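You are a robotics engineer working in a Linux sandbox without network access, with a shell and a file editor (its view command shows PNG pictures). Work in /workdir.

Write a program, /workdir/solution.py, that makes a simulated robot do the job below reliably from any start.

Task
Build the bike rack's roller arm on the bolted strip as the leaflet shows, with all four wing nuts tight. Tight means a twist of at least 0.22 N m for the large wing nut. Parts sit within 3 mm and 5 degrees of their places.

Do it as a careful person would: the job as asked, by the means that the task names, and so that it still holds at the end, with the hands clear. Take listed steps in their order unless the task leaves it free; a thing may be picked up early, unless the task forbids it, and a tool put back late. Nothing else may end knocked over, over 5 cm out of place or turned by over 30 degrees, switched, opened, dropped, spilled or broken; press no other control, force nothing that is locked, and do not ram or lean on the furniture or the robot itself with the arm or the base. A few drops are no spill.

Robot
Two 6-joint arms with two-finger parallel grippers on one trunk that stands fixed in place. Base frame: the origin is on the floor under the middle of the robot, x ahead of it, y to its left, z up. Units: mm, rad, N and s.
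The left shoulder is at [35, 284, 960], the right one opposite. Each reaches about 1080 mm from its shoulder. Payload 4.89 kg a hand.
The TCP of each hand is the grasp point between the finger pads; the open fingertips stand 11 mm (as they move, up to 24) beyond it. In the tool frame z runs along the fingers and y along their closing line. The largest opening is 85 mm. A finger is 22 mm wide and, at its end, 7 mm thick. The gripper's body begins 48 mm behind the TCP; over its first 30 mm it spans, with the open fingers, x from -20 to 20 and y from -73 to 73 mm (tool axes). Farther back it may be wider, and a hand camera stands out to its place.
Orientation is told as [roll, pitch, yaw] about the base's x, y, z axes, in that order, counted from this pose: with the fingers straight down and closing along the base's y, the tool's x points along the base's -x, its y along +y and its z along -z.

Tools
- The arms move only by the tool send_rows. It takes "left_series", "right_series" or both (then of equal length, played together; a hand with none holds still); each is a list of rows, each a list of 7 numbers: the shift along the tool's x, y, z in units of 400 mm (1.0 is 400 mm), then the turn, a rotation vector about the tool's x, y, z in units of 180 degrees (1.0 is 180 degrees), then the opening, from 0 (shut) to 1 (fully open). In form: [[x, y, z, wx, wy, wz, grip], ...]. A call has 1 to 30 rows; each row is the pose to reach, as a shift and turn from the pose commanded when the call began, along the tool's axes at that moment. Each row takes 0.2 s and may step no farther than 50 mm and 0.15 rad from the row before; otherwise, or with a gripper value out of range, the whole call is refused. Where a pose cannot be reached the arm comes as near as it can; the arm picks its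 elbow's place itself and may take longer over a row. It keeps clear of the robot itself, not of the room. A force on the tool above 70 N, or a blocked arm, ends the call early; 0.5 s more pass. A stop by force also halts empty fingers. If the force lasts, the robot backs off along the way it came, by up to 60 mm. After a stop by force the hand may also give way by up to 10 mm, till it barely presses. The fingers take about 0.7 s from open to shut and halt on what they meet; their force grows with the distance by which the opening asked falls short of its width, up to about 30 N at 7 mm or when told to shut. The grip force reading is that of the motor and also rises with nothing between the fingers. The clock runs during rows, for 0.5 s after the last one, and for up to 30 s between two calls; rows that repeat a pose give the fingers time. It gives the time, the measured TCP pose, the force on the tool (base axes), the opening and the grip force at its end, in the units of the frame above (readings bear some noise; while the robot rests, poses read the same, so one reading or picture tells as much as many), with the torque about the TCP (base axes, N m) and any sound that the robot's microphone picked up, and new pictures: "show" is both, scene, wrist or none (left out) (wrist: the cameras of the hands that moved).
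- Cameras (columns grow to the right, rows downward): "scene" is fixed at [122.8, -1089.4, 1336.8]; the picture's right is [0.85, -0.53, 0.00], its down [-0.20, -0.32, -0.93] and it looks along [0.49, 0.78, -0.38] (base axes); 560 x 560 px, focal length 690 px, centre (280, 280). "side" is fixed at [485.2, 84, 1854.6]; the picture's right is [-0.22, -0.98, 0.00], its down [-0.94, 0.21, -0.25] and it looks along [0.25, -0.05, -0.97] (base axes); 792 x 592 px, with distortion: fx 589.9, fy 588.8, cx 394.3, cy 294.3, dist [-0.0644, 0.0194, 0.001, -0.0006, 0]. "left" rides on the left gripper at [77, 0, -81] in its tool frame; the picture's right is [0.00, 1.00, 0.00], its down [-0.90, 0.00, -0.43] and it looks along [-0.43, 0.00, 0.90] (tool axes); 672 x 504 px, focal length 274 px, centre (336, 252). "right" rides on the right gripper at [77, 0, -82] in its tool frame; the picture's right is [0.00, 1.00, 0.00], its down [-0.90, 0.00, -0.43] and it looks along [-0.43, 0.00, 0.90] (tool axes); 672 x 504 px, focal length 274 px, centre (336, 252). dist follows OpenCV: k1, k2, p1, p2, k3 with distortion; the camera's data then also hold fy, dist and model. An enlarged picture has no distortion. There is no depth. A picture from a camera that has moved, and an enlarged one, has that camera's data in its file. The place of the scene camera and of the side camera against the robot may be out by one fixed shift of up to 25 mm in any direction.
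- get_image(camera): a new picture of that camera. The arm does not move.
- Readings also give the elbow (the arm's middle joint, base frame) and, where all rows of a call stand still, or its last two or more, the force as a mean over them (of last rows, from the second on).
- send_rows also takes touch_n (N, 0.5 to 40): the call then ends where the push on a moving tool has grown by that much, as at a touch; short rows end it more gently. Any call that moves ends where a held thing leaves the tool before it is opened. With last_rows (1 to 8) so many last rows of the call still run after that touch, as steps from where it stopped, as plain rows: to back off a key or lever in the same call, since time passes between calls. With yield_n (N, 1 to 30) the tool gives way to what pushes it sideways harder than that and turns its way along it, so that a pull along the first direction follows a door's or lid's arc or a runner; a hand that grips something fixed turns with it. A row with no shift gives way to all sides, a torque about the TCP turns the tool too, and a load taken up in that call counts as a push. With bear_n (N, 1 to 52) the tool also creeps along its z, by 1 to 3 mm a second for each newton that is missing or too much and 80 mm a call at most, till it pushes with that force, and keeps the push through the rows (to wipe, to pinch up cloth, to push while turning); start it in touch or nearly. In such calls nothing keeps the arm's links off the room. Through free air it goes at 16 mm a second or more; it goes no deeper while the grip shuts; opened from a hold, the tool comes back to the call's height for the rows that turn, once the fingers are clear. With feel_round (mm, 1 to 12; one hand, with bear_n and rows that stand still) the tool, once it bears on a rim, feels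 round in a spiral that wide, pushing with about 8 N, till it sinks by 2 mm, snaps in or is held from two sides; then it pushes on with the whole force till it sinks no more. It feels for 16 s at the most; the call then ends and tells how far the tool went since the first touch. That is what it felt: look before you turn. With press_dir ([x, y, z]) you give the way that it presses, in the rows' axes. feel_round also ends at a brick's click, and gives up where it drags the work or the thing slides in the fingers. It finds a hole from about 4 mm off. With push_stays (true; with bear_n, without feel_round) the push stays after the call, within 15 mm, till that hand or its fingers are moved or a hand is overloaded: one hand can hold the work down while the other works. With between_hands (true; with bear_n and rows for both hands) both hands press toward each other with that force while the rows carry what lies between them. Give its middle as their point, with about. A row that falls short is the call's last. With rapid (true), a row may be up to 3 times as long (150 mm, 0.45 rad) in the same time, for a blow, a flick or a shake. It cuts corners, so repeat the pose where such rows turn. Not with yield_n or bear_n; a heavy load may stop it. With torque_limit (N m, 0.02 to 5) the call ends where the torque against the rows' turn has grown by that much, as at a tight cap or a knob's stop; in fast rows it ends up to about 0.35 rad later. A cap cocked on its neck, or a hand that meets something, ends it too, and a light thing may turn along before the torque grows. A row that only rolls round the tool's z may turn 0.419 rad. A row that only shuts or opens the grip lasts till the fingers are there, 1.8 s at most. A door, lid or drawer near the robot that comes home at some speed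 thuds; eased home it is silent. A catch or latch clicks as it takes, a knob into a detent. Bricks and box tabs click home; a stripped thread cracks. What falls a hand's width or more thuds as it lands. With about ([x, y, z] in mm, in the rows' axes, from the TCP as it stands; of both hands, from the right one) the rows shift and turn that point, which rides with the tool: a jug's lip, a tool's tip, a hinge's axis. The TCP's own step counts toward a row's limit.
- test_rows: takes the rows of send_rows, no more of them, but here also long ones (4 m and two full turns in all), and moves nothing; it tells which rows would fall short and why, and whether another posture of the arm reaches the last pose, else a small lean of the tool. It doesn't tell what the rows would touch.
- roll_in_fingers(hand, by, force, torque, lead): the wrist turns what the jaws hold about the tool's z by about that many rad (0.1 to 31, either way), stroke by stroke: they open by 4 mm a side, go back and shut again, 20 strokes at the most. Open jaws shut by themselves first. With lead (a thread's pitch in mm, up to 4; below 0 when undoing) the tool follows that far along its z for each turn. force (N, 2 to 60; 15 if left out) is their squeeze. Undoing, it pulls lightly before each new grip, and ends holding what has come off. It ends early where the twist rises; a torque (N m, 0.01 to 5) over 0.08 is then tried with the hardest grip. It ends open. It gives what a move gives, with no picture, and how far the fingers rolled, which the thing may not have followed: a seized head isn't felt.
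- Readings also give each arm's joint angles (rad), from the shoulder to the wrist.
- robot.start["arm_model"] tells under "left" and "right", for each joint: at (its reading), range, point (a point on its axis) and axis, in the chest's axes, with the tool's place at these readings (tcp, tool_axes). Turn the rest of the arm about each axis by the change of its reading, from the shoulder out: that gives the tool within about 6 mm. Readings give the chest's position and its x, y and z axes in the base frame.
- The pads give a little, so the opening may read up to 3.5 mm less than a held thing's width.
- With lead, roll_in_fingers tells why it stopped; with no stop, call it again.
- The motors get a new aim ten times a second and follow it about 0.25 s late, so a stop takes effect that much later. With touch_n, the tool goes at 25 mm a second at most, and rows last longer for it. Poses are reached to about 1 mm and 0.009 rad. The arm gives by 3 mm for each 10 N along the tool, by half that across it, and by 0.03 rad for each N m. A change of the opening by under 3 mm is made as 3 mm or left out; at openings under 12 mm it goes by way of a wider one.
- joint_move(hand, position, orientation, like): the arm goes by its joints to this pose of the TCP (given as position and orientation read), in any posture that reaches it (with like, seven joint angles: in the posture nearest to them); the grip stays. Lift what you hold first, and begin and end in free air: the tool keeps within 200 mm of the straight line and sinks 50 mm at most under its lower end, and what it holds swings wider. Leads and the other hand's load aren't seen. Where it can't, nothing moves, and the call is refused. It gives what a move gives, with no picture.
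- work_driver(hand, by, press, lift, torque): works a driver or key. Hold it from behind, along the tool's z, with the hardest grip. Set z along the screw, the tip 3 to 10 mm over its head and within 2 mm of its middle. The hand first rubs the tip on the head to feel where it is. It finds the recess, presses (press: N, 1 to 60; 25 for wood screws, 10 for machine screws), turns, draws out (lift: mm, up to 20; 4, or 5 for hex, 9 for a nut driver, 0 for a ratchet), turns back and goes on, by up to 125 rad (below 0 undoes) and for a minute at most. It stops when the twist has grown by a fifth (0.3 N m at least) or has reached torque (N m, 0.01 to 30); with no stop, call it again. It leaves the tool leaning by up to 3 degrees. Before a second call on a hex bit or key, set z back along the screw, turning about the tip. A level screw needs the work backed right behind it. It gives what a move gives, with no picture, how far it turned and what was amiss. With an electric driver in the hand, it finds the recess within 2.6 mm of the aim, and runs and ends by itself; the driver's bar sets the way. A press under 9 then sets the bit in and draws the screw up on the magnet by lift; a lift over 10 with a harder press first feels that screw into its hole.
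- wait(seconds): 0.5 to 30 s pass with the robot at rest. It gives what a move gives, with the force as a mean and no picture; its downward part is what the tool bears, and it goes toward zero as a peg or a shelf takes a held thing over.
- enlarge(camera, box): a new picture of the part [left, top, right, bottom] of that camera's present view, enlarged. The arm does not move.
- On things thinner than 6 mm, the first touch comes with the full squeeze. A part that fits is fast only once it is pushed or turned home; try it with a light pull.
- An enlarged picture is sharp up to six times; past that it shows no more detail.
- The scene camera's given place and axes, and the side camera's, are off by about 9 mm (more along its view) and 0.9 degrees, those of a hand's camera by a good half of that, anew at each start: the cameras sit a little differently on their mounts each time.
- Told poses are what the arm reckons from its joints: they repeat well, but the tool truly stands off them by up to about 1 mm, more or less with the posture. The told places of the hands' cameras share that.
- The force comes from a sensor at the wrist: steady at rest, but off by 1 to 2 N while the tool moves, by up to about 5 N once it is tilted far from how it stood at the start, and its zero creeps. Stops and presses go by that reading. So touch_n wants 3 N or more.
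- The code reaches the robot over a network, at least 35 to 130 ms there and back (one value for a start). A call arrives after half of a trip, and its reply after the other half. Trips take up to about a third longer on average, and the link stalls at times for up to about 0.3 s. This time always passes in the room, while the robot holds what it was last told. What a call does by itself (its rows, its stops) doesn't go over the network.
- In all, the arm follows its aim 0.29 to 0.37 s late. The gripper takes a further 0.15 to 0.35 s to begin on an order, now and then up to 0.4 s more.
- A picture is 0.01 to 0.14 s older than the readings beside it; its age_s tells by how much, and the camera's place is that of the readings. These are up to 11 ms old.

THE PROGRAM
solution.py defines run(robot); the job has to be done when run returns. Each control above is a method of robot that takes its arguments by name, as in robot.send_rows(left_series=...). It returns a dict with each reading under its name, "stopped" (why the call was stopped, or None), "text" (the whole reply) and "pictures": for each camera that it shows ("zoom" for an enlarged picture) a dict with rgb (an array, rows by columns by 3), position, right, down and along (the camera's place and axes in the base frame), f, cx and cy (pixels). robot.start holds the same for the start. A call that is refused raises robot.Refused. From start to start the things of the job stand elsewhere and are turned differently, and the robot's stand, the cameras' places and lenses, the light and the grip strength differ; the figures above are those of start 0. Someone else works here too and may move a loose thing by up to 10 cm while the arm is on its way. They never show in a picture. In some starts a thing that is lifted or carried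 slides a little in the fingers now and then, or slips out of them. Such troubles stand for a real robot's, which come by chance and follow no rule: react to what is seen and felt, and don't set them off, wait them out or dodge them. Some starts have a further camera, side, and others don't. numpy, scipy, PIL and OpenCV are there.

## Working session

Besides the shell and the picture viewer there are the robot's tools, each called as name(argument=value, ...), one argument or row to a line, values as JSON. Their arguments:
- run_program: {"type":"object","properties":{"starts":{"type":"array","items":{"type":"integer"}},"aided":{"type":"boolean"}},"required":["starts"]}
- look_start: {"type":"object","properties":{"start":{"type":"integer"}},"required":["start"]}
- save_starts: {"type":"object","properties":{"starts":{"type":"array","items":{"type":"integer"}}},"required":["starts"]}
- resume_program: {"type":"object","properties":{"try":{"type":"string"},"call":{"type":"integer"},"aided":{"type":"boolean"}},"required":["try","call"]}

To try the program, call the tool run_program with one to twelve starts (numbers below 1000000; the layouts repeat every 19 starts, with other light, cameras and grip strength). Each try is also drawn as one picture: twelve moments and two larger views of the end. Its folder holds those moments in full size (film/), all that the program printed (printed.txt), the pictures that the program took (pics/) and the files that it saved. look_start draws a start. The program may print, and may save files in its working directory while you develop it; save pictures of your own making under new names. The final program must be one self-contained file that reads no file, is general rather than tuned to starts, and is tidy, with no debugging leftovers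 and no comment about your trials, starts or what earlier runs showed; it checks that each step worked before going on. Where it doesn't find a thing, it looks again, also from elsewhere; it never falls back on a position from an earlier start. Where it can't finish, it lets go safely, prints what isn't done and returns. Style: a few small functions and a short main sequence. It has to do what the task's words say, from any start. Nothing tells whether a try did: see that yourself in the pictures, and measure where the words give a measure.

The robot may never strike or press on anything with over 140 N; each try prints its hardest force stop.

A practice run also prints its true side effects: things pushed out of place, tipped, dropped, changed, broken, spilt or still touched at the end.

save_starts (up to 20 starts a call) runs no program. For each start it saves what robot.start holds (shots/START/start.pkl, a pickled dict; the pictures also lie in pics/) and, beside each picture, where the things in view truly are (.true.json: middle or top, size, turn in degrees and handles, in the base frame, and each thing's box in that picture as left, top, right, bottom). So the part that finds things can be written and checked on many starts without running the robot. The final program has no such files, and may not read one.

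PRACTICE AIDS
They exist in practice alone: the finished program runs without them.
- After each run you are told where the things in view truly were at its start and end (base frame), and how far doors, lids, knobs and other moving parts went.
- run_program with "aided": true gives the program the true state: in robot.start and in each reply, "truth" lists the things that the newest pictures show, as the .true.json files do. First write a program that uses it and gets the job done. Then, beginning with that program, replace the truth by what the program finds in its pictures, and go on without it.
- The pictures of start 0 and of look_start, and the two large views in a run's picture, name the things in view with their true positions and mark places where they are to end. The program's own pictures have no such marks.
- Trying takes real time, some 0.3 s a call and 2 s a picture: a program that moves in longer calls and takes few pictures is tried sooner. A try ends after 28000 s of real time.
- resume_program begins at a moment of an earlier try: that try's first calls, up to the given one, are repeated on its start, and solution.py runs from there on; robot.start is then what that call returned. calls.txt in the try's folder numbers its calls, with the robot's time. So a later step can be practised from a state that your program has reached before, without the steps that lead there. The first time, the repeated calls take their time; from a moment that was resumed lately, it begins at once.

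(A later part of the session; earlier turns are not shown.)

```bash
cd /workdir && cat src/8_handle.py src/8_nuts.py src/9_main.py dev/dbg.py dev/rp.py dev/v1.py dev/sum.py dev/mk.sh
```

```text
# ---------------------------------------------------------------- getting about and looking round

CRUISE, HOVER = 145.0, 68.0  # the least heights of hand and load over the mat: to cross it, to look at a part
VIEWPOINTS = [(-25, 245), (-25, -245), (130, 90), (130, -90), (60, 450), (60, -450), (-170, 150), (-170, -150)]


def lowest(arm, T, opening):
    """The height of the lowest point of hand and load."""
    return apply(T, np.vstack([hand_points(round(opening), round(opening)), arm.carried()]))[:, 2].min()


def raised(arm, T, height, opening):
    return shifted(T, max(0, height - lowest(arm, T, opening)) * Z)


def room_at(arm, relief, T):
    room = arm.headroom(relief, T, FULL_OPENING, arm.width, 8)
    return min(room, relief.headroom(apply(T, arm.carried()), 8)) if arm.load else room


def travel(bench, arm, target, opening=None):
    """Rise, cross over whatever stands in between, and come down at the target."""
    for other in bench.arms:
        if other is not arm and norm((other.T - other.home)[:3, 3]) > 20:
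            travel(bench, other, other.home)
    relief = bench.relief()
    for height in bench.frame[2, 3] + CRUISE + np.arange(0, 200, 25):
        up, over = (arm.drawn_in(raised(arm, T, height, arm.width)) for T in (arm.T, target))
        if min(room_at(arm, relief, T) for T in arm.between(up, over, 42)) > 6:
            break
    if opening is not None:
        arm.move(up)
        arm.asked = opening
    arm.move(up, over, target)


def overlook(bench, arm, spot):
    """A wide view from high over a spot of the mat."""
    travel(bench, arm, arm.drawn_in(pose(spot + 380 * Z, DOWN)))
    return arm.look_wide()


def find_bench(left, right):
    """Find the strip from above, and make the two arms agree on where it is."""
    right.move(right.home)
    for x, y in ((700, 0), (620, 160), (620, -120), (780, 80)):
        left.move(left.drawn_in(pose([x, y, 1110], turn(Y, -8) @ DOWN)))
        rough, match = rough_bench(left.view(left.enlarge((0, 0), left.lens.size)))
        if match < 0.6:
            continue
        views = [overlook(Bench(rough, [left, right]), arm, apply(rough, [*spot, 0]))
                 for arm, spot in zip((left, right), VIEWPOINTS)]
        (frame, share), (other, other_share) = (exact_bench(view, rough) for view in views)
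        if min(share, other_share) > SURE:
            bench, shift = Bench(frame, [left, right]), (frame - other)[:3, 3]
            right.shift, right.T, views[1].T = shift, shifted(right.T, shift), shifted(views[1].T, shift)
            for view in views:
                take_stock(bench, view)
            return bench
    raise Mishap("the bolted strip was not found")


def survey(bench, spots, everywhere=False):
    """Look down from over the spots, then from further places for as long as a part is missing."""
    for i, spot in enumerate(spots + list(apply(bench.frame, np.c_[VIEWPOINTS, [0] * len(VIEWPOINTS)]))):
        if i >= len(spots) and not everywhere and not any(map(bench.lacks, SHAPE)):
            break
        arm = max(bench.arms, key=lambda arm: (spot[1] + 40) * arm.shoulder[1])
        take_stock(bench, overlook(bench, arm, np.r_[spot[:2], bench.frame[2, 3]]))


# ---------------------------------------------------------------- taking and setting down

def nearest_alike(kind, T, to):
    """Of the moves that leave a part looking the same, the one that brings T nearest to a pose."""
    alike = symmetries(kind)
    return alike[np.einsum("kij,ij->k", (T @ alike)[:, :3, :3], to[:3, :3]).argmax()]


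def locate(bench, arm, part, radius, least=SEEN):
    """Look closely at a loose part and bring its pose up to date."""
    view = arm.look(apply(part.T, part.shape.points), radius + 6)
    before, (part.T, part.share) = part.T, refit(bench, part, view, radius)
    if part.share < SURE and radius > 10:
        anyhow = identify(bench, view.behind(bench.things(part)), apply(before, part.shape.centre), [part.kind], True)
        if anyhow and anyhow.share > part.share + 0.08:
            part.T = anyhow.T
            part.T, part.share = refit(bench, part, view, 2)
    part.T = part.T @ nearest_alike(part.kind, part.T, before)
    if part.share < least:
        part.T = before
        raise Mishap(f"the {part.kind} is not where it was")


def reaim(bench, plan, part, before, within):
    """The tool's pose for a part that was planned at another pose; None if that calls for a new plan."""
    tool = part.T @ inv(before) @ plan.tool
    lacking = max(0, 0.5 - plan.arm.headroom(bench.relief(part), tool, plan.opening, plan.grasp.width, 0))
    near = norm(part.centre - apply(before, part.shape.centre)) < within and angle_between(part.T, before) < 12
    return shifted(tool, lacking * Z) if near and lacking < 2 and plan.arm.spare_reach(tool) > -3 else None


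def squeezed(part, held, grasp):
    """A part's pose in the tool's frame once the pads have squared and centred it."""
    alike = nearest_alike(part.kind, held, inv(grasp.T))
    contact, line = apply(held @ alike, grasp.contact), (held @ alike @ grasp.T)[:3, 1]
    return pose(contact * [1, 0, 1], swing(line, Y)) @ pose(-contact) @ held


def pick(bench, plan):
    """Take a part as planned. Gives False, with the hand empty, if a closer look calls for a new plan."""
    arm, part, planned = plan.arm, plan.part, plan.part.T
    height = max(bench.frame[2, 3] + HOVER, apply(part.T, part.shape.points)[:, 2].max() + 15)
    travel(bench, arm, arm.drawn_in(raised(arm, plan.tool, height, plan.opening)), plan.opening)
    locate(bench, arm, part, 26)
    tool = reaim(bench, plan, part, planned, 6)
    if tool is None:
        return False
    back = unit(Z - tool[2, 1] * tool[:3, 1])  # along the pads' faces
    above = arm.drawn_in(raised(arm, shifted(tool, 20 * back), height - 6, plan.opening))
    touched = arm.feel((above, 5), (shifted(tool, 20 * back), 5), (shifted(tool, 4 * back), 5), (tool, 1.5))
    if touched and (arm.T - tool)[2, 3] > 3.5:
        arm.move(shifted(arm.T, 10 * back))
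        raise Mishap(f"something is in the way of the {part.kind}")
    floor, planned, plan.tool = arm.T[2, 3] + 1 if touched else -np.inf, part.T, tool
    locate(bench, arm, part, 7, 0.7 * SEEN)
    tool = reaim(bench, plan, part, planned, 4)
    if tool is None:
        return False
    arm.settle(shifted(tool, max(0, floor - tool[2, 3]) * Z), 0.6 if part.kind == "nut" else 1.2)
    arm.grip(0)
    if not -4 < arm.width - plan.grasp.width < 2.5:
        arm.grip(plan.opening)
        raise Mishap(f"the fingers missed the {part.kind}")
    arm.load, arm.grasp, arm.held = part, plan.grasp, squeezed(part, inv(arm.T) @ part.T, plan.grasp)
    bench.loose.remove(part)
    return True


def check_hold(bench, arm, view):
    """Fit the held part's pose in the hand anew; gives whether it has stayed about as it was."""
    shape, before, axes = arm.load.shape, arm.T @ arm.held, arm.T[:3, :3]
    T, share = fit(shape, before, view, [1.5, 0.4, 0.5, 0.7, 2, 0.7], axes, 0.3)
    contact = pose(apply(arm.T, [0, 0, fingertip(arm.width) - 6]))
    slid = [shifted(contact @ spin(axes[:, 1], a) @ inv(contact) @ before, -drop * Z)
            for a in range(-24, 25, 8) for drop in (0, 3, 6, 10)]
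    other, its_share = best_fit(shape, slid, view, 6, [3, 0.5, 2, 1.5, 8, 2], 4, axes=axes, least=0.3)
    if its_share > max(1.15 * share, SEEN):
        T, share = other, its_share
    if share > 0.7 * SEEN:
        arm.held = inv(arm.T) @ T
    return norm(apply(arm.T @ arm.held, shape.points) - apply(before, shape.points), axis=1).max() < 4


def set_down(bench, arm, goals):
    """Set the held part down on the mat in one of the goal poses, and see how it lies."""
    part, relief = arm.load, bench.relief()
    for _ in range(2):
        place = best_place(arm, arm.grasp, arm.held, goals, relief)
        if place.tool is None:
            raise Mishap(f"there is no room for the {part.kind}")
        travel(bench, arm, arm.drawn_in(raised(arm, place.tool, bench.frame[2, 3] + HOVER, arm.width)))
        if check_hold(bench, arm, arm.look(apply(arm.T, arm.carried()), 12)):
            break
    hover, goal = arm.T, goals[np.argmin([angle_between(T, place.tool @ arm.held) for T in goals])]
    tool = best_place(arm, arm.grasp, arm.held, goal[None], relief).tool
    tool = place.tool if tool is None else tool
    above = arm.drawn_in(raised(arm, tool, bench.frame[2, 3] + HOVER - 6, arm.width))
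    arm.feel((above, 5), (shifted(tool, 4 * Z), 5), (shifted(tool, -4 * Z), 1.2), touch=5)
    if (arm.T - tool)[2, 3] > 8:
        bench.clutter.append(prism(ring(25, 12), 0, 60).at(pose(goal[:3, 3])))
        raise Mishap(f"something is in the way of the {part.kind}")
    part.T, part.moves = arm.T @ arm.held, part.moves + 1
    bench.loose.append(part)
    arm.let_go(place.opening)
    arm.move(arm.drawn_in(shifted(arm.T, (hover - arm.T)[2, 3] * Z)))
    locate(bench, arm, part, 20)


def put_aside(bench, arm):
    """Set the held part down at any free place."""
    part = Part(arm.load.kind, arm.T @ arm.held)
    rests = [bench.frame @ pose(p) for kind, p in RESTS if kind == part.kind and kind != "washer"]
    choices = [np.array([T, T @ spin(Z, 180)][:SPINS[part.kind]]) for T in rests] or [
        np.array([resting_at(part.shape, T, spot) for T in attitudes_there])
        for attitudes_there in resting_turns(part) for spot in free_spots(bench, part, part.centre)]
    relief = bench.relief()
    for goals in choices:
        if best_place(arm, arm.grasp, arm.held, goals, relief).tool is not None:
            return set_down(bench, arm, goals)
    raise Mishap(f"there is no room for the {part.kind}")


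# ---------------------------------------------------------------- putting parts on the bolts

def bolts_of(seat):
    return dict(fork=INNER, cover=BOLT_Y).get(seat.kind, (seat.T[1, 3],))


def standoff(bench, arm, seat, entry, relief):
    """A pose near the entry from which the camera sees both the held part and the tips of its bolts."""
    tips = apply(bench.strip, [(*p, z) for y in bolts_of(seat) for p in ring(5.5, 8, (0, y)) for z in (BOLT_TOP, BOLT_TOP - 9)])

    def cost(T):
        hidden = arm.sight(T).behind(arm.load.shape.at(T @ arm.held)).screened(tips).mean()
        unfit = arm.spare_reach(T) < 0 or room_at(arm, relief, T) < 2
        return norm((T - entry)[:2, 3]) + 200 * hidden + 300 * unfit

    shifts = [np.zeros(2)] + [p for radius in (10, 20, 30, 42, 56) for p in ring(radius, 12)]
    return arm.drawn_in(min((shifted(entry, [*p, 18]) for p in shifts), key=cost))


def find_bolts(bench, arm, seat, view):
    """Fit the strip, which is loose in its cleats, to the tips of the seat's bolts."""
    ys = bolts_of(seat)
    view = view.behind(arm.load.shape.at(arm.T @ arm.held))
    T, share = best_fit(bolt_tips(ys), [bench.strip], view, 7, [3, 3, 0.3, 0, 0, 1.5 * (len(ys) > 1)], least=0.4)
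    if share > SEEN:
        bench.strip = T
    return share > SEEN


def align(bench, arm, seat):
    """Bring the held part just over its bolts. Gives the plan to mount it, and the tool's pose as it enters."""
    half = arm.load.shape.centre[2]
    for _ in range(4):
        relief = bench.relief()
        plan = best_mount(bench, arm, arm.grasp, arm.held, seat, relief)
        if plan.tool is None:
            break
        goal = inv(bench.strip) @ plan.tool @ arm.held
        depth = BOLT_TOP + half - apply(goal, arm.load.shape.centre)[2]
        (arm.move if norm((arm.T - plan.tool)[:2, 3]) < 60 and lowest(arm, arm.T, arm.width) > bench.frame[2, 3] + BOLT_TOP + 8
         and angle_between(arm.T, plan.tool) < 10 else partial(travel, bench, arm))(
            standoff(bench, arm, seat, shifted(plan.tool, depth * Z), relief))
        tips = apply(bench.strip, [(0, y, z) for y in bolts_of(seat) for z in (BOLT_TOP, BOLT_TOP - 20)])
        view = arm.look(np.vstack([apply(arm.T, arm.carried()), tips]), 12)
        if check_hold(bench, arm, view) & find_bolts(bench, arm, seat, view):
            plan.tool = bench.strip @ goal @ inv(arm.held)
            entry = shifted(plan.tool, depth * Z)
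            arm.move(shifted(entry, 10 * Z), shifted(entry, 3 * Z))
            arm.settle(shifted(entry, 3 * Z), 0.4)
            return plan, entry
    raise Mishap(f"the {seat.kind} could not be lined up with its bolt")


def seated(bench, arm, seat):
    """Whether the camera sees a part on the seat."""
    T = bench.strip @ seat.T
    view = arm.look(apply(T, seat.shape.points), 10).behind(bench.things() + bench.bolts())
    guesses = [T @ spin(Z, a) for a in dict(spacer=(0, 15, 30)).get(seat.kind, (0,))]
    found, share = best_fit(seat.shape, guesses, view, 2, [1, 1, 0.7, 0.5, 0.5, 8 if len(guesses) > 1 else 0.5], least=0.25)
    return share > 0.8 * SEEN


def mount(bench, arm, seat):
    """Thread the held part on its bolts, lower it as far as the hand can go, and let go."""
    for _ in range(3):
        plan, entry = align(bench, arm, seat)
        arm.feel((shifted(entry, -6 * Z), 1.5), (shifted(plan.tool, 2 * Z), 5), (shifted(plan.tool, -1 * Z), 1.5))
        if (entry - arm.T)[2, 3] > 5:
            arm.let_go(plan.opening)
            if not seated(bench, arm, seat):
                print("not seen on its seat")
            return
        arm.move(shifted(arm.T, 15 * Z))
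    raise Mishap(f"the {seat.kind} does not go onto its bolt")


# ---------------------------------------------------------------- the wing nuts

TURNING_OPENING = 48.0


def roll(arm, degrees, step, **options):
    """Turn the tool about its axis, following the thread."""
    angles = np.linspace(0, degrees, int(np.ceil(abs(degrees) / step)) + 1)[1:]
    return arm.send([[0, 0, PITCH * a / 360, 0, 0, np.radians(a), arm.asked] for a in angles], **options)


def start_thread(bench, arm, seat):
    """Set the held nut on its bolt and turn it till the thread draws it down."""
    for _ in range(3):
        plan, entry = align(bench, arm, seat)
        arm.feel((shifted(entry, -5 * Z), 1.2), touch=5)
        top, stroke = arm.T[2, 3], arm.twist(arm.T) + 160
        if entry[2, 3] - top > 0.8:
            roll(arm, stroke, 21, bear_n=5)
            if top - arm.T[2, 3] > 0.5:
                return
            roll(arm, -stroke, 21, bear_n=2)
        arm.move(shifted(arm.T, 15 * Z))
    raise Mishap("the nut does not take the thread")


def regrip(arm):
    """Open, go back by half a turn and take the nut again."""
    back = [[0, 0, 0, 0, 0, -k * np.pi / 8, TURNING_OPENING] for k in range(9)]
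    arm.send(back + [back[-1][:6] + [0]])
    arm.asked = 0.0


def screw_on(bench, arm, seat):
    start_thread(bench, arm, seat)
    nut, tip = arm.T @ arm.held, apply(bench.strip, [0, seat.T[1, 3], BOLT_TOP])
    arm.let_go(TURNING_OPENING)
    arm.settle(shifted(levelled(nut), (tip - nut[:3, 3]) * [1, 1, 0]) @ nearest_alike("nut", arm.held, inv(arm.grasp.T)) @ arm.grasp.T, 0.5)
    for stroke in range(20):
        regrip(arm)
        if roll(arm, 180, 22.5, torque_limit=0.1) if stroke < 9 else (roll(arm, 90, 4, torque_limit=0.1) or roll(arm, 90, 4, torque_limit=0.1)):
            break
    for k in range(25):
        roll(arm, 2, 1)
        arm.read(arm.robot.wait(seconds=0.5))
        if arm.moment[2] > 0.36:
            break
    arm.grip(TURNING_OPENING)


# ---------------------------------------------------------------- the job

def recover(bench, plan):
    """After a mishap: empty the hands and see how things lie now."""
    spots = [plan.part.centre] if plan.part else []
    for arm in bench.arms:
        if arm.load:
            put_aside(bench, arm)
    survey(bench, spots, everywhere=not plan.part)


def fill(bench, seat):
    """Put a part on a seat, first clearing away what it would shut in."""
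    troubles = 0
    for _ in range(24):
        plan = plan_clearing(bench)
        plan = plan if plan.part else plan_for(bench, seat)
        try:
            if not plan.part:
                raise Mishap(f"no {seat.kind} can be taken")
            if not pick(bench, plan):
                continue
            if plan.goals is not None:
                set_down(bench, plan.arm, plan.goals)
                continue
            (screw_on if seat.kind == "nut" else mount)(bench, plan.arm, seat)
            bench.mounted.append(seat)
            return
        except Mishap as trouble:
            print(f"Trying again: {trouble}.")
            troubles += 1 if plan.part else 4
            if troubles > 7:
                break
            if plan.part:
                plan.part.misses += 1
            recover(bench, plan)
    raise Mishap(f"no {seat.kind} could be put on")


def run(robot):
    left, right = Arm(robot, "left"), Arm(robot, "right")
    bench = find_bench(left, right)
    survey(bench, [])
    for seat in SEATS:
        fill(bench, seat)
    for arm in bench.arms:
        travel(bench, arm, arm.home)


# ================= development logging (not part of the final program)
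import pickle, time, traceback, os
np.set_printoptions(precision=1, suppress=True, linewidth=250)
class Spy:
    def __init__(s, robot, n=0):
        s._r, s.n, s.clock, s.start, s.Refused, s.last = robot, n, 0, robot.start, robot.Refused, robot.start
    def __getattr__(s, name):
        f = getattr(s._r, name)
        def call(**kw):
            try: r = f(**kw)
            except Exception as e:
                log('REFUSED', name, str(e)[:300]); raise
            s.n += 1; s.clock = r.get('clock', s.clock); s.last = r
            t = r.get('text', '')
            for line in t.split('\n'):
                if 'sound' in line.lower() or 'heard' in line.lower() or 'thud' in line or 'crack' in line: log('SOUND', line[:200])
            return r
        return call
SPY = None; BENCH = None
def log(*a):
    with open('log.txt', 'a') as f: f.write(f'{SPY.n:4d} {SPY.clock:6.1f} ' + ' '.join(f'{x:.2f}' if isinstance(x, (float, np.floating)) else str(x) for x in a) + '\n')
def state(b):
    return dict(call=SPY.n, frame=b.frame, strip=b.strip, loose=[(p.kind, p.T, p.share, p.misses, p.moves) for p in b.loose], mounted=len(b.mounted),
                clutter=[(c.corners, c.normals) for c in b.clutter],
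                arms=[{k: v for k, v in vars(a).items() if k not in ('robot', 'lens', 'load', 'grasp')} |
                      dict(_lens=(a.lens.f, a.lens.centre, a.lens.size), _load=a.load and a.load.kind,
                           _grasp=a.grasp and (a.grasp.T, a.grasp.contact, a.grasp.width)) for a in b.arms])
def restore(st, robot):
    arms = []
    for d in st['arms']:
        a = Arm.__new__(Arm); vars(a).update(d); a.robot = robot; f, c, size = d['_lens']
        a.lens = View(dict(rgb=np.zeros((size[1], size[0], 3), np.uint8), f=f, cx=c[0] + .5, cy=c[1] + .5), a.told_eye)
        a.load = d['_load'] and Part(d['_load'], np.eye(4)); a.grasp = d['_grasp'] and Grasp(*d['_grasp']); arms.append(a)
    b = Bench(st['frame'], arms); b.strip = st['strip']; b.loose = [Part(*p) for p in st['loose']]; b.mounted = SEATS[:st['mounted']]
    b.clutter = [Solid(*c) for c in st['clutter']]
    return b
def dump(tag, b, **more):
    with open('states.pkl', 'ab') as f: pickle.dump(dict(state(b), tag=tag, **more), f)
def wrap(name):
    def deco(w):
        f = globals()[name]; globals()[name] = lambda *a, **k: w(f, *a, **k)
    return deco
def wrapm(name):
    def deco(w):
        f = getattr(Arm, name); setattr(Arm, name, lambda *a, **k: w(f, *a, **k))
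    return deco
def dpose(A, B, c):
    return f'd{apply(B, c) - apply(A, c)} a{np.degrees(rotvec(B[:3, :3] @ A[:3, :3].T))}'
LAST = {}
@wrapm('view')
def _(f, arm, picture):
    v = f(arm, picture); LAST['view'] = v; return v
@wrap('best_fit')
def _(f, *a, **k):
    r = f(*a, **k); LAST['fit'] = r; return r
@wrap('fit')
def _(f, *a, **k):
    r = f(*a, **k); LAST.setdefault('fits', []).append(r); return r
@wrapm('send')
def _(f, arm, rows, **k):
    r = f(arm, rows, **k)
    if r and 'touch_n' not in k and 'torque_limit' not in k: log('STOP', r[:200], arm.force)
    return r
@wrapm('feel')
def _(f, arm, *legs, **k):
    r = f(arm, *legs, **k); log('   feel', 'touch' if r else 'free', 'left', (arm.T - legs[-1][0])[:3, 3], 'F', arm.force, '' if not r or 'as much as was asked' in r else r[:150]); return r
@wrapm('settle')
def _(f, arm, T, within):
    n = SPY.n; f(arm, T, within); log('   settle', SPY.n - n, (arm.T - T)[:3, 3], angle_between(arm.T, T))
@wrap('take_stock')
def _(f, b, view):
    dump('stock', b, view=view.T); t = time.process_time(); f(b, view)
    log('stock %.1fs' % (time.process_time() - t), 'lacks', [k for k in SHAPE if b.lacks(k)], 'clutter', len(b.clutter), ' '.join(f'{p.kind[:2]}{p.share:.2f}' + (f'/{tilt_of(p.T):.0f}' if 3 < tilt_of(p.T) < 87 else '') for p in b.loose))
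@wrap('locate')
def _(f, b, arm, part, radius, *a):
    T = part.T; st = state(b); i = b.loose.index(part)
    try: f(b, arm, part, radius, *a)
    finally:
        log('  locate', part.kind, radius, part.share, dpose(T, part.T, part.shape.centre), 'at', apply(inv(b.frame), part.centre))
        dump('locate', b, view=LAST['view'].T, index=i, before=T, radius=radius, side=arm.side)
@wrap('check_hold')
def _(f, b, arm, view):
    H = arm.held; LAST['fits'] = []; r = f(b, arm, view)
    log('  hold', r, 'tight', LAST['fits'][0][1], 'broad', LAST['fit'][1], dpose(H, arm.held, arm.load.shape.centre), 'w', arm.width)
    dump('hold', b, view=view.T, before=H, side=arm.side); return r
@wrap('find_bolts')
def _(f, b, arm, seat, view):
    S = b.strip; r = f(b, arm, seat, view)
    log('  bolts', LAST['fit'][1], dpose(S, b.strip, [0, seat.T[1, 3], BOLT_TOP]), 'total', dpose(b.frame, b.strip, [0, seat.T[1, 3], BOLT_TOP]))
    dump('bolts', b, view=view.T, before=S, side=arm.side); return r
@wrap('seated')
def _(f, b, arm, seat, *a):
    r = f(b, arm, seat, *a); T, s = LAST['fit']
    log('  seated', r, s, dpose(b.strip @ seat.T, T, seat.shape.centre)); dump('seated', b, view=LAST['view'].T, found=T, side=arm.side); return r
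@wrap('pick')
def _(f, b, plan):
    k = plan.part.kind
    log('pick', k, plan.arm.side, 'cost %.0f tilt %.0f twist %.0f open %.0f' % (plan.cost, tilt_of(plan.tool), plan.arm.twist(plan.tool), plan.opening), 'grasp', grasps(k).index(plan.grasp) if plan.grasp in grasps(k) else 'pinch', 'relay' if plan.goals is not None else '')
    r = f(b, plan); log('  picked', r, 'w', plan.arm.width, 'of', plan.grasp.width); return r
@wrap('fill')
def _(f, b, seat):
    global BENCH; BENCH = b
    log('=== seat', SEATS.index(seat), seat.kind, seat.T[1:3, 3], 'cpu %.0f' % time.process_time()); dump('fill', b); f(b, seat)
_print = print
def print(*a):
    log('PRINT', *a); _print(*a)
_run = run
def run(robot):
    global SPY; SPY = Spy(robot)
    try: _run(SPY)
    except Exception:
        log(traceback.format_exc()); _print('CRASH')
    log('END')
def states(folder):
    out = []
    with open(folder + '/states.pkl', 'rb') as f:
        while True:
            try: out.append(pickle.load(f))
            except EOFError: return out
@wrap('roll')
def _(f, arm, degrees, step, **k):
    r = f(arm, degrees, step, **k); log('   roll', degrees, k, 'STOPPED' if r else '', 'twist', arm.twist(arm.T), apply(inv(BENCH.strip), arm.T[:3, 3]), 'F', arm.force, 'M', str(list(arm.moment)).replace('np.float64',''), 'w', arm.width, (r or '')[:40]); return r
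# replay helpers: exec after off.py
exec(open('dev/off.py').read())
_s=open('dev/dbg.py').read()
exec(_s[_s.index('def restore('):_s.index('def dump(')]); exec(_s[_s.index('def states('):_s.index("@wrap('roll')")]); exec(_s[_s.index('def dpose('):_s.index('LAST = {}')])
@lru_cache(None)
def picmap(folder):
    calls=[int(l.split()[0]) for l in open(folder+'/calls.txt') if 'enlarge' in l]
    files=sorted(glob.glob(folder+'/pics/*_zoom.png'),key=lambda f:int(os.path.basename(f).split('_')[0]))
    return dict(zip(calls[len(calls)-len(files):],files))
def pic(folder,call): return load(picmap(folder)[call])
def scene(folder,st):
    b=restore(st,None); arm=b.arms[st.get('side')=='right']
    tool=st['view']@inv(arm.eye)
    return b,arm,View(pic(folder,st['call']),st['view'],arm.fingers(tool))
def wide(folder,last,T,arm):
    P=[pic(folder,c) for c in range(last-3,last+1)]
    a, b, c, d = (np.asarray(tile["rgb"], np.float32)[..., :3] + 1 for tile in P)
    top, bottom = (np.hstack([l, r * np.median(l[:, -2:] / r[:, :2], (0, 1))]) for l, r in ((a, b), (c, d)))
    return View(dict(P[0],rgb=np.vstack([top, bottom * np.median(top[-2:] / bottom[:2], (0, 1))])),T,arm.fingers(T@inv(arm.eye)))
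# v1.py folder call... : draw looks with fits
exec(open('dev/rp.py').read())
folder='runs/'+sys.argv[1]; S=states(folder); ims=[]
for c in sys.argv[2:]:
    plain=c.endswith('p'); c=int(c.rstrip('p'))
    sts=[s for s in S if s['call']==c and 'view' in s and s['tag']!='stock']; st=sts[-1]
    b,arm,v=scene(folder,st); items=[]
    if st['tag']=='locate': p=b.loose[st['index']]; items=[(p.shape,p.T)]
    elif st['tag']=='seated': items=[(SEATS[st['mounted']].shape,st['found'])]
    else:
        items=[(arm.load.shape,arm.T@arm.held)]
        if st['tag']=='bolts': items.append((bolt_tips(bolts_of(SEATS[st['mounted']])),b.strip))
    im=draw(v,[] if plain else items); im=cv2.resize(im,(532,399),interpolation=cv2.INTER_AREA); ims.append(label(im,f"{c} {st['tag']}"))
sheet(ims,3 if len(ims)>4 else 2)
# per-seat one-line summary of a log
import sys,re
for f in sys.argv[1:]:
    out=[f]; 
    for l in open(f+'/log.txt'):
        w=l.split()
        if len(w)<3 or not w[0].isdigit(): continue
        k=w[2]
        if k=='===': out.append(f'\n{w[4]}{w[5][:2]}@{w[0]}/{float(w[1]):.0f}')
        elif k=='pick': out.append(f'{w[4][0].upper()}{w[3][:2]}t{w[8]}'+('R' if w[-1]=='relay' else ''))
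        elif k=='locate': out.append('l'+w[5][1:])
        elif k=='picked': out.append('w%+.1f'%(float(w[5])-float(w[7])) if w[3]=='True' else 'replan')
        elif k=='hold': out.append('h'+w[5][1:]+('' if w[3]=='True' else '!'))
        elif k=='bolts': out.append('b'+w[3][1:])
        elif k=='feel' and w[3]=='touch': out.append('T'+re.search(r'\[(.*?)\]',l).group(1).split()[2])
        elif k=='seated': out.append('s'+w[4][1:])
        elif k=='stock': out.append('*')
        elif k in('PRINT','SOUND','STOP','REFUSED'): out.append('<'+' '.join(w[3:]).replace('Trying again: ','')[:38]+'>')
    s=' '.join(out)
    print('\n'.join(x for x in s.split('\n') if not x[:4] in ('16nu','17nu','18nu','19nu') or '-n' in sys.argv[0]))
#!/bin/bash
# mk.sh [extra files...] : build solution.py from src + extras
cd /workdir; cat src/[0-9]*.py "$@" > solution.py; python3 -c "import ast;ast.parse(open('solution.py').read())"
```

View /workdir/start0/pics/000_side.png

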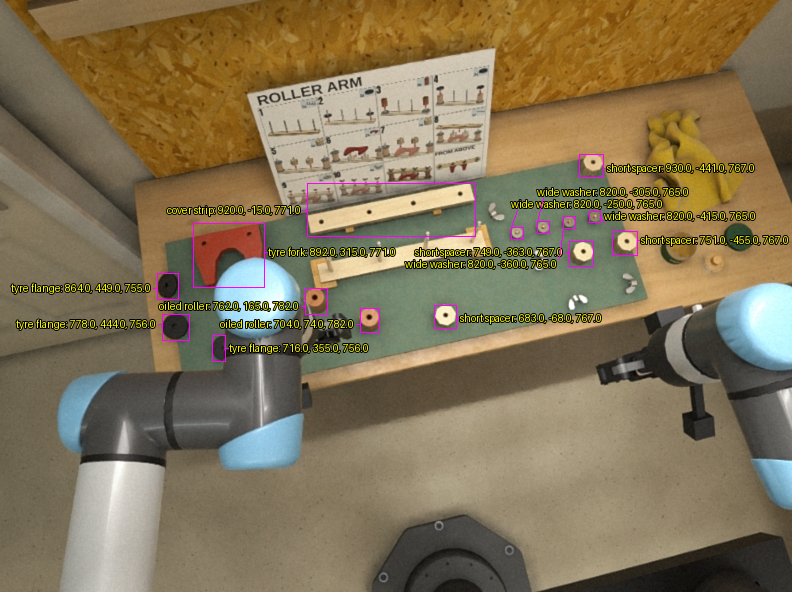

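```bash
cd /workdir && cat dev/off.py && ls runs/ && ls runs/015_start0 && python3 dev/sum.py runs/015_start0 runs/015_start1 && nproc && free -m && df -h . | tail -1
```

```text
# offline helpers
import glob, json, sys, os, pickle, time
for _f in sorted(glob.glob('/workdir/src/[0-9]*.py')): exec(compile(open(_f).read(),_f,'exec'))
np.set_printoptions(precision=2,suppress=True,linewidth=170)
def told_pose(p): return pose(p["position"], Rotation.from_matrix(np.c_[p["right"],p["down"],p["along"]]).as_matrix())
def heading(v): return np.degrees(np.arctan2(v[1], v[0]))
def load(f):
    p=json.load(open(f[:-4]+'.json')); p['rgb']=cv2.imread(f)[:,:,::-1].copy(); return p
def draw(view,items,k=1,crop=None,solids=()):
    im=cv2.resize(view.rgb[:,:,::-1].clip(0,255).astype(np.uint8),None,fx=k,fy=k,interpolation=cv2.INTER_CUBIC); U=[]
    for s in solids:
        uv=(view.project(s.corners)+0.5)*k-0.5; n=len(uv)//2
        for a in (uv[:n],uv[n:]): cv2.polylines(im,[(a*16).astype(np.int32)],True,(255,255,0),1,cv2.LINE_AA,4)
    for s,T in items:
        _,uv,_,_=view.visible_edges(s,T); U.append(uv)
        for u in (uv+0.5)*k-0.5: cv2.circle(im,tuple((u*16).astype(int)),14,(255,0,255),-1,cv2.LINE_AA,4)
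    if crop:
        U=np.vstack(U)*k
        if len(U)==0: U=np.array([[336*k,252*k]])
        c=(U.min(0)+U.max(0))/2; r=max((U.max(0)-U.min(0)).max()*0.65,30)
        im=cv2.resize(cv2.getRectSubPix(im,(int(2*r),int(2*r)),tuple(map(float,c))),(crop,crop),interpolation=cv2.INTER_AREA)
    return im
def sheet(ims,cols,out='tmp/s1.png'):
    ims=list(ims)
    while len(ims)%cols: ims.append(np.zeros_like(ims[0]))
    cv2.imwrite(out,np.vstack([np.hstack(ims[i:i+cols]) for i in range(0,len(ims),cols)]))
def label(im,t,y=14):
    cv2.putText(im,t,(3,y),0,0.45,(0,0,0),3); cv2.putText(im,t,(3,y),0,0.45,(0,255,255),1); return im
COVER={0:(920,-15),1:(870,-165),2:(820,-165),3:(820,-65),4:(920,-15),5:(770,-65),6:(770,-65),7:(920,-15),8:(920,35),9:(820,-115),10:(970,-15),11:(870,-15),12:(870,-65),13:(820,-15),14:(920,-165),15:(820,-15),16:(920,-115),17:(920,-165),18:(870,-115)}
HAVE=[0,1,2,3,4,5,7,8,9,10,11,13,14,15,17,18]
def getlog(n): return pickle.load(open(glob.glob(f'/workdir/runs/01[01]_start{n}/log.pkl')[0],'rb'))
def tiles(log,side):
    P=[p for tag,s,T,p in log if tag=='tile' and s==side]
    a, b, c, d = (np.asarray(tile["rgb"], np.float32)[..., :3] + 1 for tile in P)
    top, bottom = (np.hstack([l, r * np.median(l[:, -2:] / r[:, :2], (0, 1))]) for l, r in ((a, b), (c, d)))
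    return dict(P[0],rgb=np.vstack([top, bottom * np.median(top[-2:] / bottom[:2], (0, 1))]))
def truth(n):
    out=[]
    for f in glob.glob(f'/workdir/shots/{n}/pics/*.true.json'):
        for t in json.load(open(f))['things']:
            if not any(t['centre']==o['centre'] for o in out): out.append(t)
    return out
EYE=pickle.load(open('/workdir/tmp/eye.pkl','rb'))
def logview(n,side,T,p):
    E0,E=EYE[n,side]; return View(p,pose(T[:3,3],told_pose(p)[:3,:3]@E0[:3,:3].T)@E)
def survey_view(n,side,log=None):
    log=log or getlog(n); T=[T for tag,s,T,p in log if s==side and tag=='tile'][0]; return logview(n,side,T,tiles(log,side))
002_start0
003_start5
004_start5
005_start5
006_start5
007_start5
008_start5
009_start5
010_start0
010_start10
010_start14
010_start17
011_start1
011_start11
011_start13
011_start15
011_start18
011_start2
011_start3
011_start4
011_start5
011_start7
011_start8
011_start9
012_start0
013_start0
014_start0
014_start1
014_start5
014_start9
015_start0
015_start1
015_start5
015_start9
calls.txt
film
film.png
log.txt
pics
printed.txt
solution.py
states.pkl
runs/015_start0 * * 
0fl@14/19 Rnut0R l.58 replan Rnut0R l.59 replan Rnut0R l.58 l.15 <the nut is not where it was.> * * * * * * * Rnut0R l.83 l.82 w-0.8 h.61! h.74 T2.2 l.83 Rnut0R l.90 l.84 w+0.7 h.79 T3.9 l.61 Rnut47R l.78 replan Rnut0R l.82 l.80 w-1.4 h.52! h.66 l.81 Lflt0 l.76 l.73 w+0.0 h.84 b.76 T48.1 s.80 
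1fl@133/297 Lflt12 l.83 l.83 w-0.4 h.88 b.89 T84.6 s.91 
2ro@147/329 Lrot0 l.61 l.61 w-0.8 h.77 b.80 s.64 
3ro@164/363 Rrot1 l.72 l.65 w+0.3 h.65 b.77 T76.5 s.11 <not seen on its seat> 
4fl@182/402 Lflt0 l.74 l.79 w+0.0 h.83 b.77 s.85 
5fl@199/437 Lflt14 l.87 l.79 w+0.0 h.92 b.82 s.94 
6sp@215/468 Lspt0 l.84 l.81 w-0.4 h.86 b.85 T63.9 s.15 <not seen on its seat> 
7sp@231/499 Rspt0 l.78 l.81 w-0.4 h.80 b.85 s.78 
8fo@247/538 Lfot1 l.76 l.78 w+0.0 h.76 b.38 h.77 b.39 h.78 b.38 h.78 b.38 <the fork could not be lined up with it> h.73 T4.1 l.74 * Lfot1 l.74 l.78 w+0.0 h.78 b.37 h.76 b.36 h.76 b.33 h.78 b.38 <the fork could not be lined up with it> h.75 T4.2 l.74 * Lfot0 l.74 l.78 w+0.0 h.77 b.38 h.77 b.38 h.75 b.36 h.77 b.37 <the fork could not be lined up with it> h.74 T5.2 l.73 * Lfot1 l.74 l.77 w+0.0 h.78 b.37 h.76 b.38 h.77 b.39 h.75 b.39 <the fork could not be lined up with it> h.72 T4.2 l.73 * Lfot0 l.73 l.76 w+0.0 h.76 b.38 h.76 b.37 h.76 b.37 h.77 b.37 <the fork could not be lined up with it> h.74 T5.4 l.73 * Lfot0 l.71 l.78 w+0.0 h.76 b.38 h.76 b.39 h.76 b.39 h.75 b.39 <the fork could not be lined up with it> h.74 T4.1 l.73 * Lfot0 l.73 l.76 w+0.0 h.75 b.71 s.55 
9sp@413/849 Rspt0 l.85 l.78 w-0.4 <the spacer left the fingers.> * * * Rspt0 l.81 l.82 w-0.4 h.84 b.84 s.81 
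10sp@454/928 Rspt0R l.67 replan Lspt45 l.66 l.84 w-0.4 h.81 b.92 s.86 
11co@476/978 Rcot11 l.95 l.85 w+1.2 h.73 b.61 s.81 
12wa@495/1027 Rwat15 l.85 l.84 w-0.3 h.72 b.84 s.85 
13wa@511/1058 Rwat0 l.74 l.83 w-0.3 h.75 b.64 s.81 
14wa@527/1088 Rwat1 l.74 l.84 w-0.7 h.73 b.62 s.79 
15wa@543/1115 Rwat1 l.87 l.77 w-1.1 h.74 b.27 h.76 b.28 h.76 b.66 s.82 
runs/015_start1 * * 
0fl@14/18 Lflt0 l.77 l.81 w-0.5 h.81 b.88 s.72 
1fl@28/65 Rflt2 l.82 l.77 w+0.1 h.84 b.87 s.89 
2ro@46/108 Lrot1 l.62 l.63 w+0.0 h.74 b.74 s.65 
3ro@63/144 Rrot1 l.76 l.69 w+0.3 h.68 b.76 s.70 
4fl@81/184 Lflt1 l.71 l.79 w+0.1 h.80 b.79 T15. s.81 
5fl@98/219 Rflt1 l.78 l.80 w-1.1 h.83 b.79 s.87 
6sp@115/255 Rspt0 l.87 l.83 w-0.1 h.87 b.84 s.80 
7sp@131/285 Rspt1 l.87 l.81 w-0.1 h.83 b.88 s.80 
8fo@146/316 Lfot8 l.82 l.78 w+0.2 h.76 b.67 T54.6 s.64 
9sp@162/349 Rspt0 l.03 <the spacer is not where it was.> * * * Rspt0 l.87 l.84 w-0.1 h.86 b.79 s.87 
10sp@199/419 Rspt0 l.88 l.85 w-0.1 h.84 b.86 s.87 
11co@214/449 Rcot4 l.97 l.83 w+0.4 h.77 b.54 s.86 
12wa@229/477 Rwat0 l.80 l.85 w-0.3 h.79 b.69 s.87 
13wa@245/507 Rwat0 l.79 l.85 w-0.3 h.81 b.39 h.81 b.35 h.81 b.35 h.81 b.34 <the washer could not be lined up with > h.81 T3.2 l.77 * * * Rnut0R l.78 l.79 <the fingers missed the nut.> * Rnut0R l.83 l.77 replan Rnut0R l.82 l.80 <the fingers missed the nut.> * Rnut0R l.81 l.79 <the fingers missed the nut.> * * * Rnut0R l.81 l.48 replan Rwat0 l.76 l.85 w-0.3 h.81 b.37 h.81 b.69 s.84 
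14wa@364/722 Rwat0 l.86 l.80 w-1.2 h.82 b.75 s.81 
15wa@380/749 Rwat0 l.78 l.84 w-0.3 h.85 b.40 h.85 b.42 h.84 b.74 s.81 
2
               total        used        free      shared  buff/cache   available
Mem:            3984         299        3724          13         167        3684
Swap:              0           0           0
/dev/vda        252G  3.0G   79G   4% /
```

```bash
cd /workdir && grep -h " bolts " runs/015_start0/log.txt | awk '$4<0.63' | cut -c1-120 | awk 'NR<3 || NR>24' ; echo; for s in 1 5 9; do grep -h " bolts " runs/015_start$s/log.txt | awk '$4<0.63' | cut -c1-120; echo; done
```

```text
 256  563.7   bolts 0.38 d[0. 0. 0.] a[0. 0. 0.] total d[ 1.3 -0.4  0.2] a[ 0. -0. -0.]
 258  565.3   bolts 0.39 d[0. 0. 0.] a[0. 0. 0.] total d[ 1.3 -0.4  0.2] a[ 0. -0. -0.]
 488 1016.4   bolts 0.61 d[-0.2 -0.8 -0.1] a[0.  0.  0.3] total d[ 1.2 -0.4  0. ] a[ 0.  -0.   0.3]
 536 1105.7   bolts 0.62 d[-0.3 -0.1  0. ] a[ 0. -0.  0.] total d[ 1.6 -0.5  0.1] a[ 0.  -0.   0.3]
 552 1131.5   bolts 0.27 d[0. 0. 0.] a[0. 0. 0.] total d[ 2.1 -0.5  0.1] a[ 0.  -0.   0.3]
 554 1133.0   bolts 0.28 d[0. 0. 0.] a[0. 0. 0.] total d[ 2.1 -0.5  0.1] a[ 0.  -0.   0.3]
 618 1267.5   bolts 0.36 d[0. 0. 0.] a[0. 0. 0.] total d[ 0.4 -0.3  0.1] a[ 0.  -0.   0.3]
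 620 1269.0   bolts 0.45 d[-1.7  2.4  0. ] a[-0.  0.  0.] total d[-1.3  2.1  0.1] a[ 0.  -0.   0.3]
 696 1487.2   bolts 0.42 d[0. 0. 0.] a[0. 0. 0.] total d[-0.8  2.1  0.1] a[ 0.  -0.   0.3]
 698 1488.7   bolts 0.38 d[0. 0. 0.] a[0. 0. 0.] total d[-0.8  2.1  0.1] a[ 0.  -0.   0.3]
 700 1490.2   bolts 0.42 d[0. 0. 0.] a[0. 0. 0.] total d[-0.8  2.1  0.1] a[ 0.  -0.   0.3]
 702 1491.7   bolts 0.40 d[0. 0. 0.] a[0. 0. 0.] total d[-0.8  2.1  0.1] a[ 0.  -0.   0.3]
 727 1553.6   bolts 0.39 d[0. 0. 0.] a[0. 0. 0.] total d[-0.8  2.1  0.1] a[ 0.  -0.   0.3]
 729 1555.1   bolts 0.61 d[ 2.1 -1.   0. ] a[ 0.  0. -0.] total d[1.3 1.1 0.2] a[ 0.  -0.   0.3]
 925 1990.6   bolts 0.50 d[ 2.7 -1.  -0. ] a[-0.  0. -0.] total d[4.5 0.  0.1] a[ 0.  -0.   0.3]
 935 2008.6   bolts 0.42 d[0. 0. 0.] a[0. 0. 0.] total d[4.5 0.  0.1] a[ 0.  -0.   0.3]
 937 2010.0   bolts 0.39 d[0. 0. 0.] a[0. 0. 0.] total d[4.5 0.  0.1] a[ 0.  -0.   0.3]
 939 2011.5   bolts 0.42 d[0. 0. 0.] a[0. 0. 0.] total d[4.5 0.  0.1] a[ 0.  -0.   0.3]
 941 2013.0   bolts 0.56 d[-3.  -0.4 -0. ] a[ 0. -0. -0.] total d[ 1.5 -0.3  0.1] a[ 0.  -0.   0.3]

 222  465.6   bolts 0.54 d[ 0.7 -0.3 -0.2] a[ 0.   0.  -0.2] total d[ 0.1 -0.2 -0.1] a[ 0.  -0.  -0.3]
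 254  525.9   bolts 0.39 d[0. 0. 0.] a[0. 0. 0.] total d[-1.2 -0.2 -0.1] a[ 0.  -0.  -0.3]
 256  527.3   bolts 0.35 d[0. 0. 0.] a[0. 0. 0.] total d[-1.2 -0.2 -0.1] a[ 0.  -0.  -0.3]
 258  528.6   bolts 0.35 d[0. 0. 0.] a[0. 0. 0.] total d[-1.2 -0.2 -0.1] a[ 0.  -0.  -0.3]
 260  530.0   bolts 0.34 d[0. 0. 0.] a[0. 0. 0.] total d[-1.2 -0.2 -0.1] a[ 0.  -0.  -0.3]
 355  710.3   bolts 0.37 d[0. 0. 0.] a[0. 0. 0.] total d[-1.2 -0.2 -0.1] a[ 0.  -0.  -0.3]
 389  766.7   bolts 0.40 d[0. 0. 0.] a[0. 0. 0.] total d[-0.9 -0.1 -0.1] a[ 0.  -0.  -0.3]
 391  768.1   bolts 0.42 d[0. 0. 0.] a[0. 0. 0.] total d[-0.9 -0.1 -0.1] a[ 0.  -0.  -0.3]
 589 1186.6   bolts 0.46 d[-4.4 -0.2  0. ] a[ 0. -0. -0.] total d[-3.2 -0.2 -0.1] a[ 0.  -0.  -0.3]
 591 1188.0   bolts 0.35 d[0. 0. 0.] a[0. 0. 0.] total d[-3.2 -0.2 -0.1] a[ 0.  -0.  -0.3]
 593 1189.5   bolts 0.34 d[0. 0. 0.] a[0. 0. 0.] total d[-3.2 -0.2 -0.1] a[ 0.  -0.  -0.3]
 595 1190.9   bolts 0.35 d[0. 0. 0.] a[0. 0. 0.] total d[-3.2 -0.2 -0.1] a[ 0.  -0.  -0.3]
 617 1245.9   bolts 0.52 d[6.1 1.6 0. ] a[ 0. -0. -0.] total d[ 2.8  1.4 -0. ] a[ 0.  -0.  -0.3]
 736 1538.4   bolts 0.37 d[0. 0. 0.] a[0. 0. 0.] total d[-0.7  0.1 -0.1] a[ 0.  -0.  -0.3]
 738 1539.8   bolts 0.45 d[-2.7  0.7  0. ] a[ 0.  0. -0.] total d[-3.4  0.8 -0.1] a[ 0.  -0.  -0.3]
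 989 2054.5   bolts 0.43 d[0. 0. 0.] a[0. 0. 0.] total d[-3.9  0.8 -0.1] a[ 0.  -0.  -0.3]
 991 2055.9   bolts 0.40 d[0. 0. 0.] a[0. 0. 0.] total d[-3.9  0.8 -0.1] a[ 0.  -0.  -0.3]
 993 2057.3   bolts 0.46 d[ 0.2 -0.3  0. ] a[ 0. -0. -0.] total d[-3.7  0.5 -0.1] a[ 0.  -0.  -0.3]

 270  599.6   bolts 0.47 d[-4.4 -3.6 -0. ] a[-0.  0.  0.] total d[-4.4 -4.1 -0. ] a[0. 0. 0.]

 297  576.2   bolts 0.52 d[ 0.2  0.2 -0. ] a[ 0.   0.  -0.1] total d[0.4 0.2 0.2] a[-0. -0.  0.]
 393  761.6   bolts 0.37 d[0. 0. 0.] a[0. 0. 0.] total d[0.8 0.3 0.2] a[-0. -0.  0.]
 395  762.9   bolts 0.27 d[0. 0. 0.] a[0. 0. 0.] total d[0.8 0.3 0.2] a[-0. -0.  0.]
 397  764.3   bolts 0.35 d[0. 0. 0.] a[0. 0. 0.] total d[0.8 0.3 0.2] a[-0. -0.  0.]
 399  765.6   bolts 0.40 d[0. 0. 0.] a[0. 0. 0.] total d[0.8 0.3 0.2] a[-0. -0.  0.]
 535 1028.5   bolts 0.31 d[0. 0. 0.] a[0. 0. 0.] total d[0.8 0.3 0.2] a[-0. -0.  0.]
 537 1029.9   bolts 0.39 d[0. 0. 0.] a[0. 0. 0.] total d[0.8 0.3 0.2] a[-0. -0.  0.]
 539 1031.2   bolts 0.40 d[0. 0. 0.] a[0. 0. 0.] total d[0.8 0.3 0.2] a[-0. -0.  0.]
 541 1032.6   bolts 0.37 d[0. 0. 0.] a[0. 0. 0.] total d[0.8 0.3 0.2] a[-0. -0.  0.]
 613 1169.7   bolts 0.33 d[0. 0. 0.] a[0. 0. 0.] total d[0.8 0.3 0.2] a[-0. -0.  0.]
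 615 1171.1   bolts 0.34 d[0. 0. 0.] a[0. 0. 0.] total d[0.8 0.3 0.2] a[-0. -0.  0.]
 617 1172.4   bolts 0.27 d[0. 0. 0.] a[0. 0. 0.] total d[0.8 0.3 0.2] a[-0. -0.  0.]
 619 1173.8   bolts 0.43 d[0. 0. 0.] a[0. 0. 0.] total d[0.8 0.3 0.2] a[-0. -0.  0.]
 754 1435.2   bolts 0.33 d[0. 0. 0.] a[0. 0. 0.] total d[0.8 0.3 0.2] a[-0. -0.  0.]
 756 1436.6   bolts 0.28 d[0. 0. 0.] a[0. 0. 0.] total d[0.8 0.3 0.2] a[-0. -0.  0.]
 758 1437.9   bolts 0.33 d[0. 0. 0.] a[0. 0. 0.] total d[0.8 0.3 0.2] a[-0. -0.  0.]
 760 1439.3   bolts 0.31 d[0. 0. 0.] a[0. 0. 0.] total d[0.8 0.3 0.2] a[-0. -0.  0.]
 830 1571.6   bolts 0.29 d[0. 0. 0.] a[0. 0. 0.] total d[0.8 0.3 0.2] a[-0. -0.  0.]
 832 1573.0   bolts 0.39 d[0. 0. 0.] a[0. 0. 0.] total d[0.8 0.3 0.2] a[-0. -0.  0.]
 834 1574.4   bolts 0.37 d[0. 0. 0.] a[0. 0. 0.] total d[0.8 0.3 0.2] a[-0. -0.  0.]
 836 1575.7   bolts 0.44 d[0. 0. 0.] a[0. 0. 0.] total d[0.8 0.3 0.2] a[-0. -0.  0.]
 908 1708.0   bolts 0.42 d[0. 0. 0.] a[0. 0. 0.] total d[0.8 0.3 0.2] a[-0. -0.  0.]
 910 1709.3   bolts 0.30 d[0. 0. 0.] a[0. 0. 0.] total d[0.8 0.3 0.2] a[-0. -0.  0.]
 912 1710.7   bolts 0.30 d[0. 0. 0.] a[0. 0. 0.] total d[0.8 0.3 0.2] a[-0. -0.  0.]
 914 1712.0   bolts 0.31 d[0. 0. 0.] a[0. 0. 0.] total d[0.8 0.3 0.2] a[-0. -0.  0.]
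```

```bash
cd /workdir && export OMP_NUM_THREADS=1 && python3 dev/v1.py 015_start0 256 488 552 618 696 925 && cp tmp/s1.png tmp/s2.png && python3 dev/v1.py 015_start9 297 393 395 535p 613p 830p
```

```text
(no output)
```

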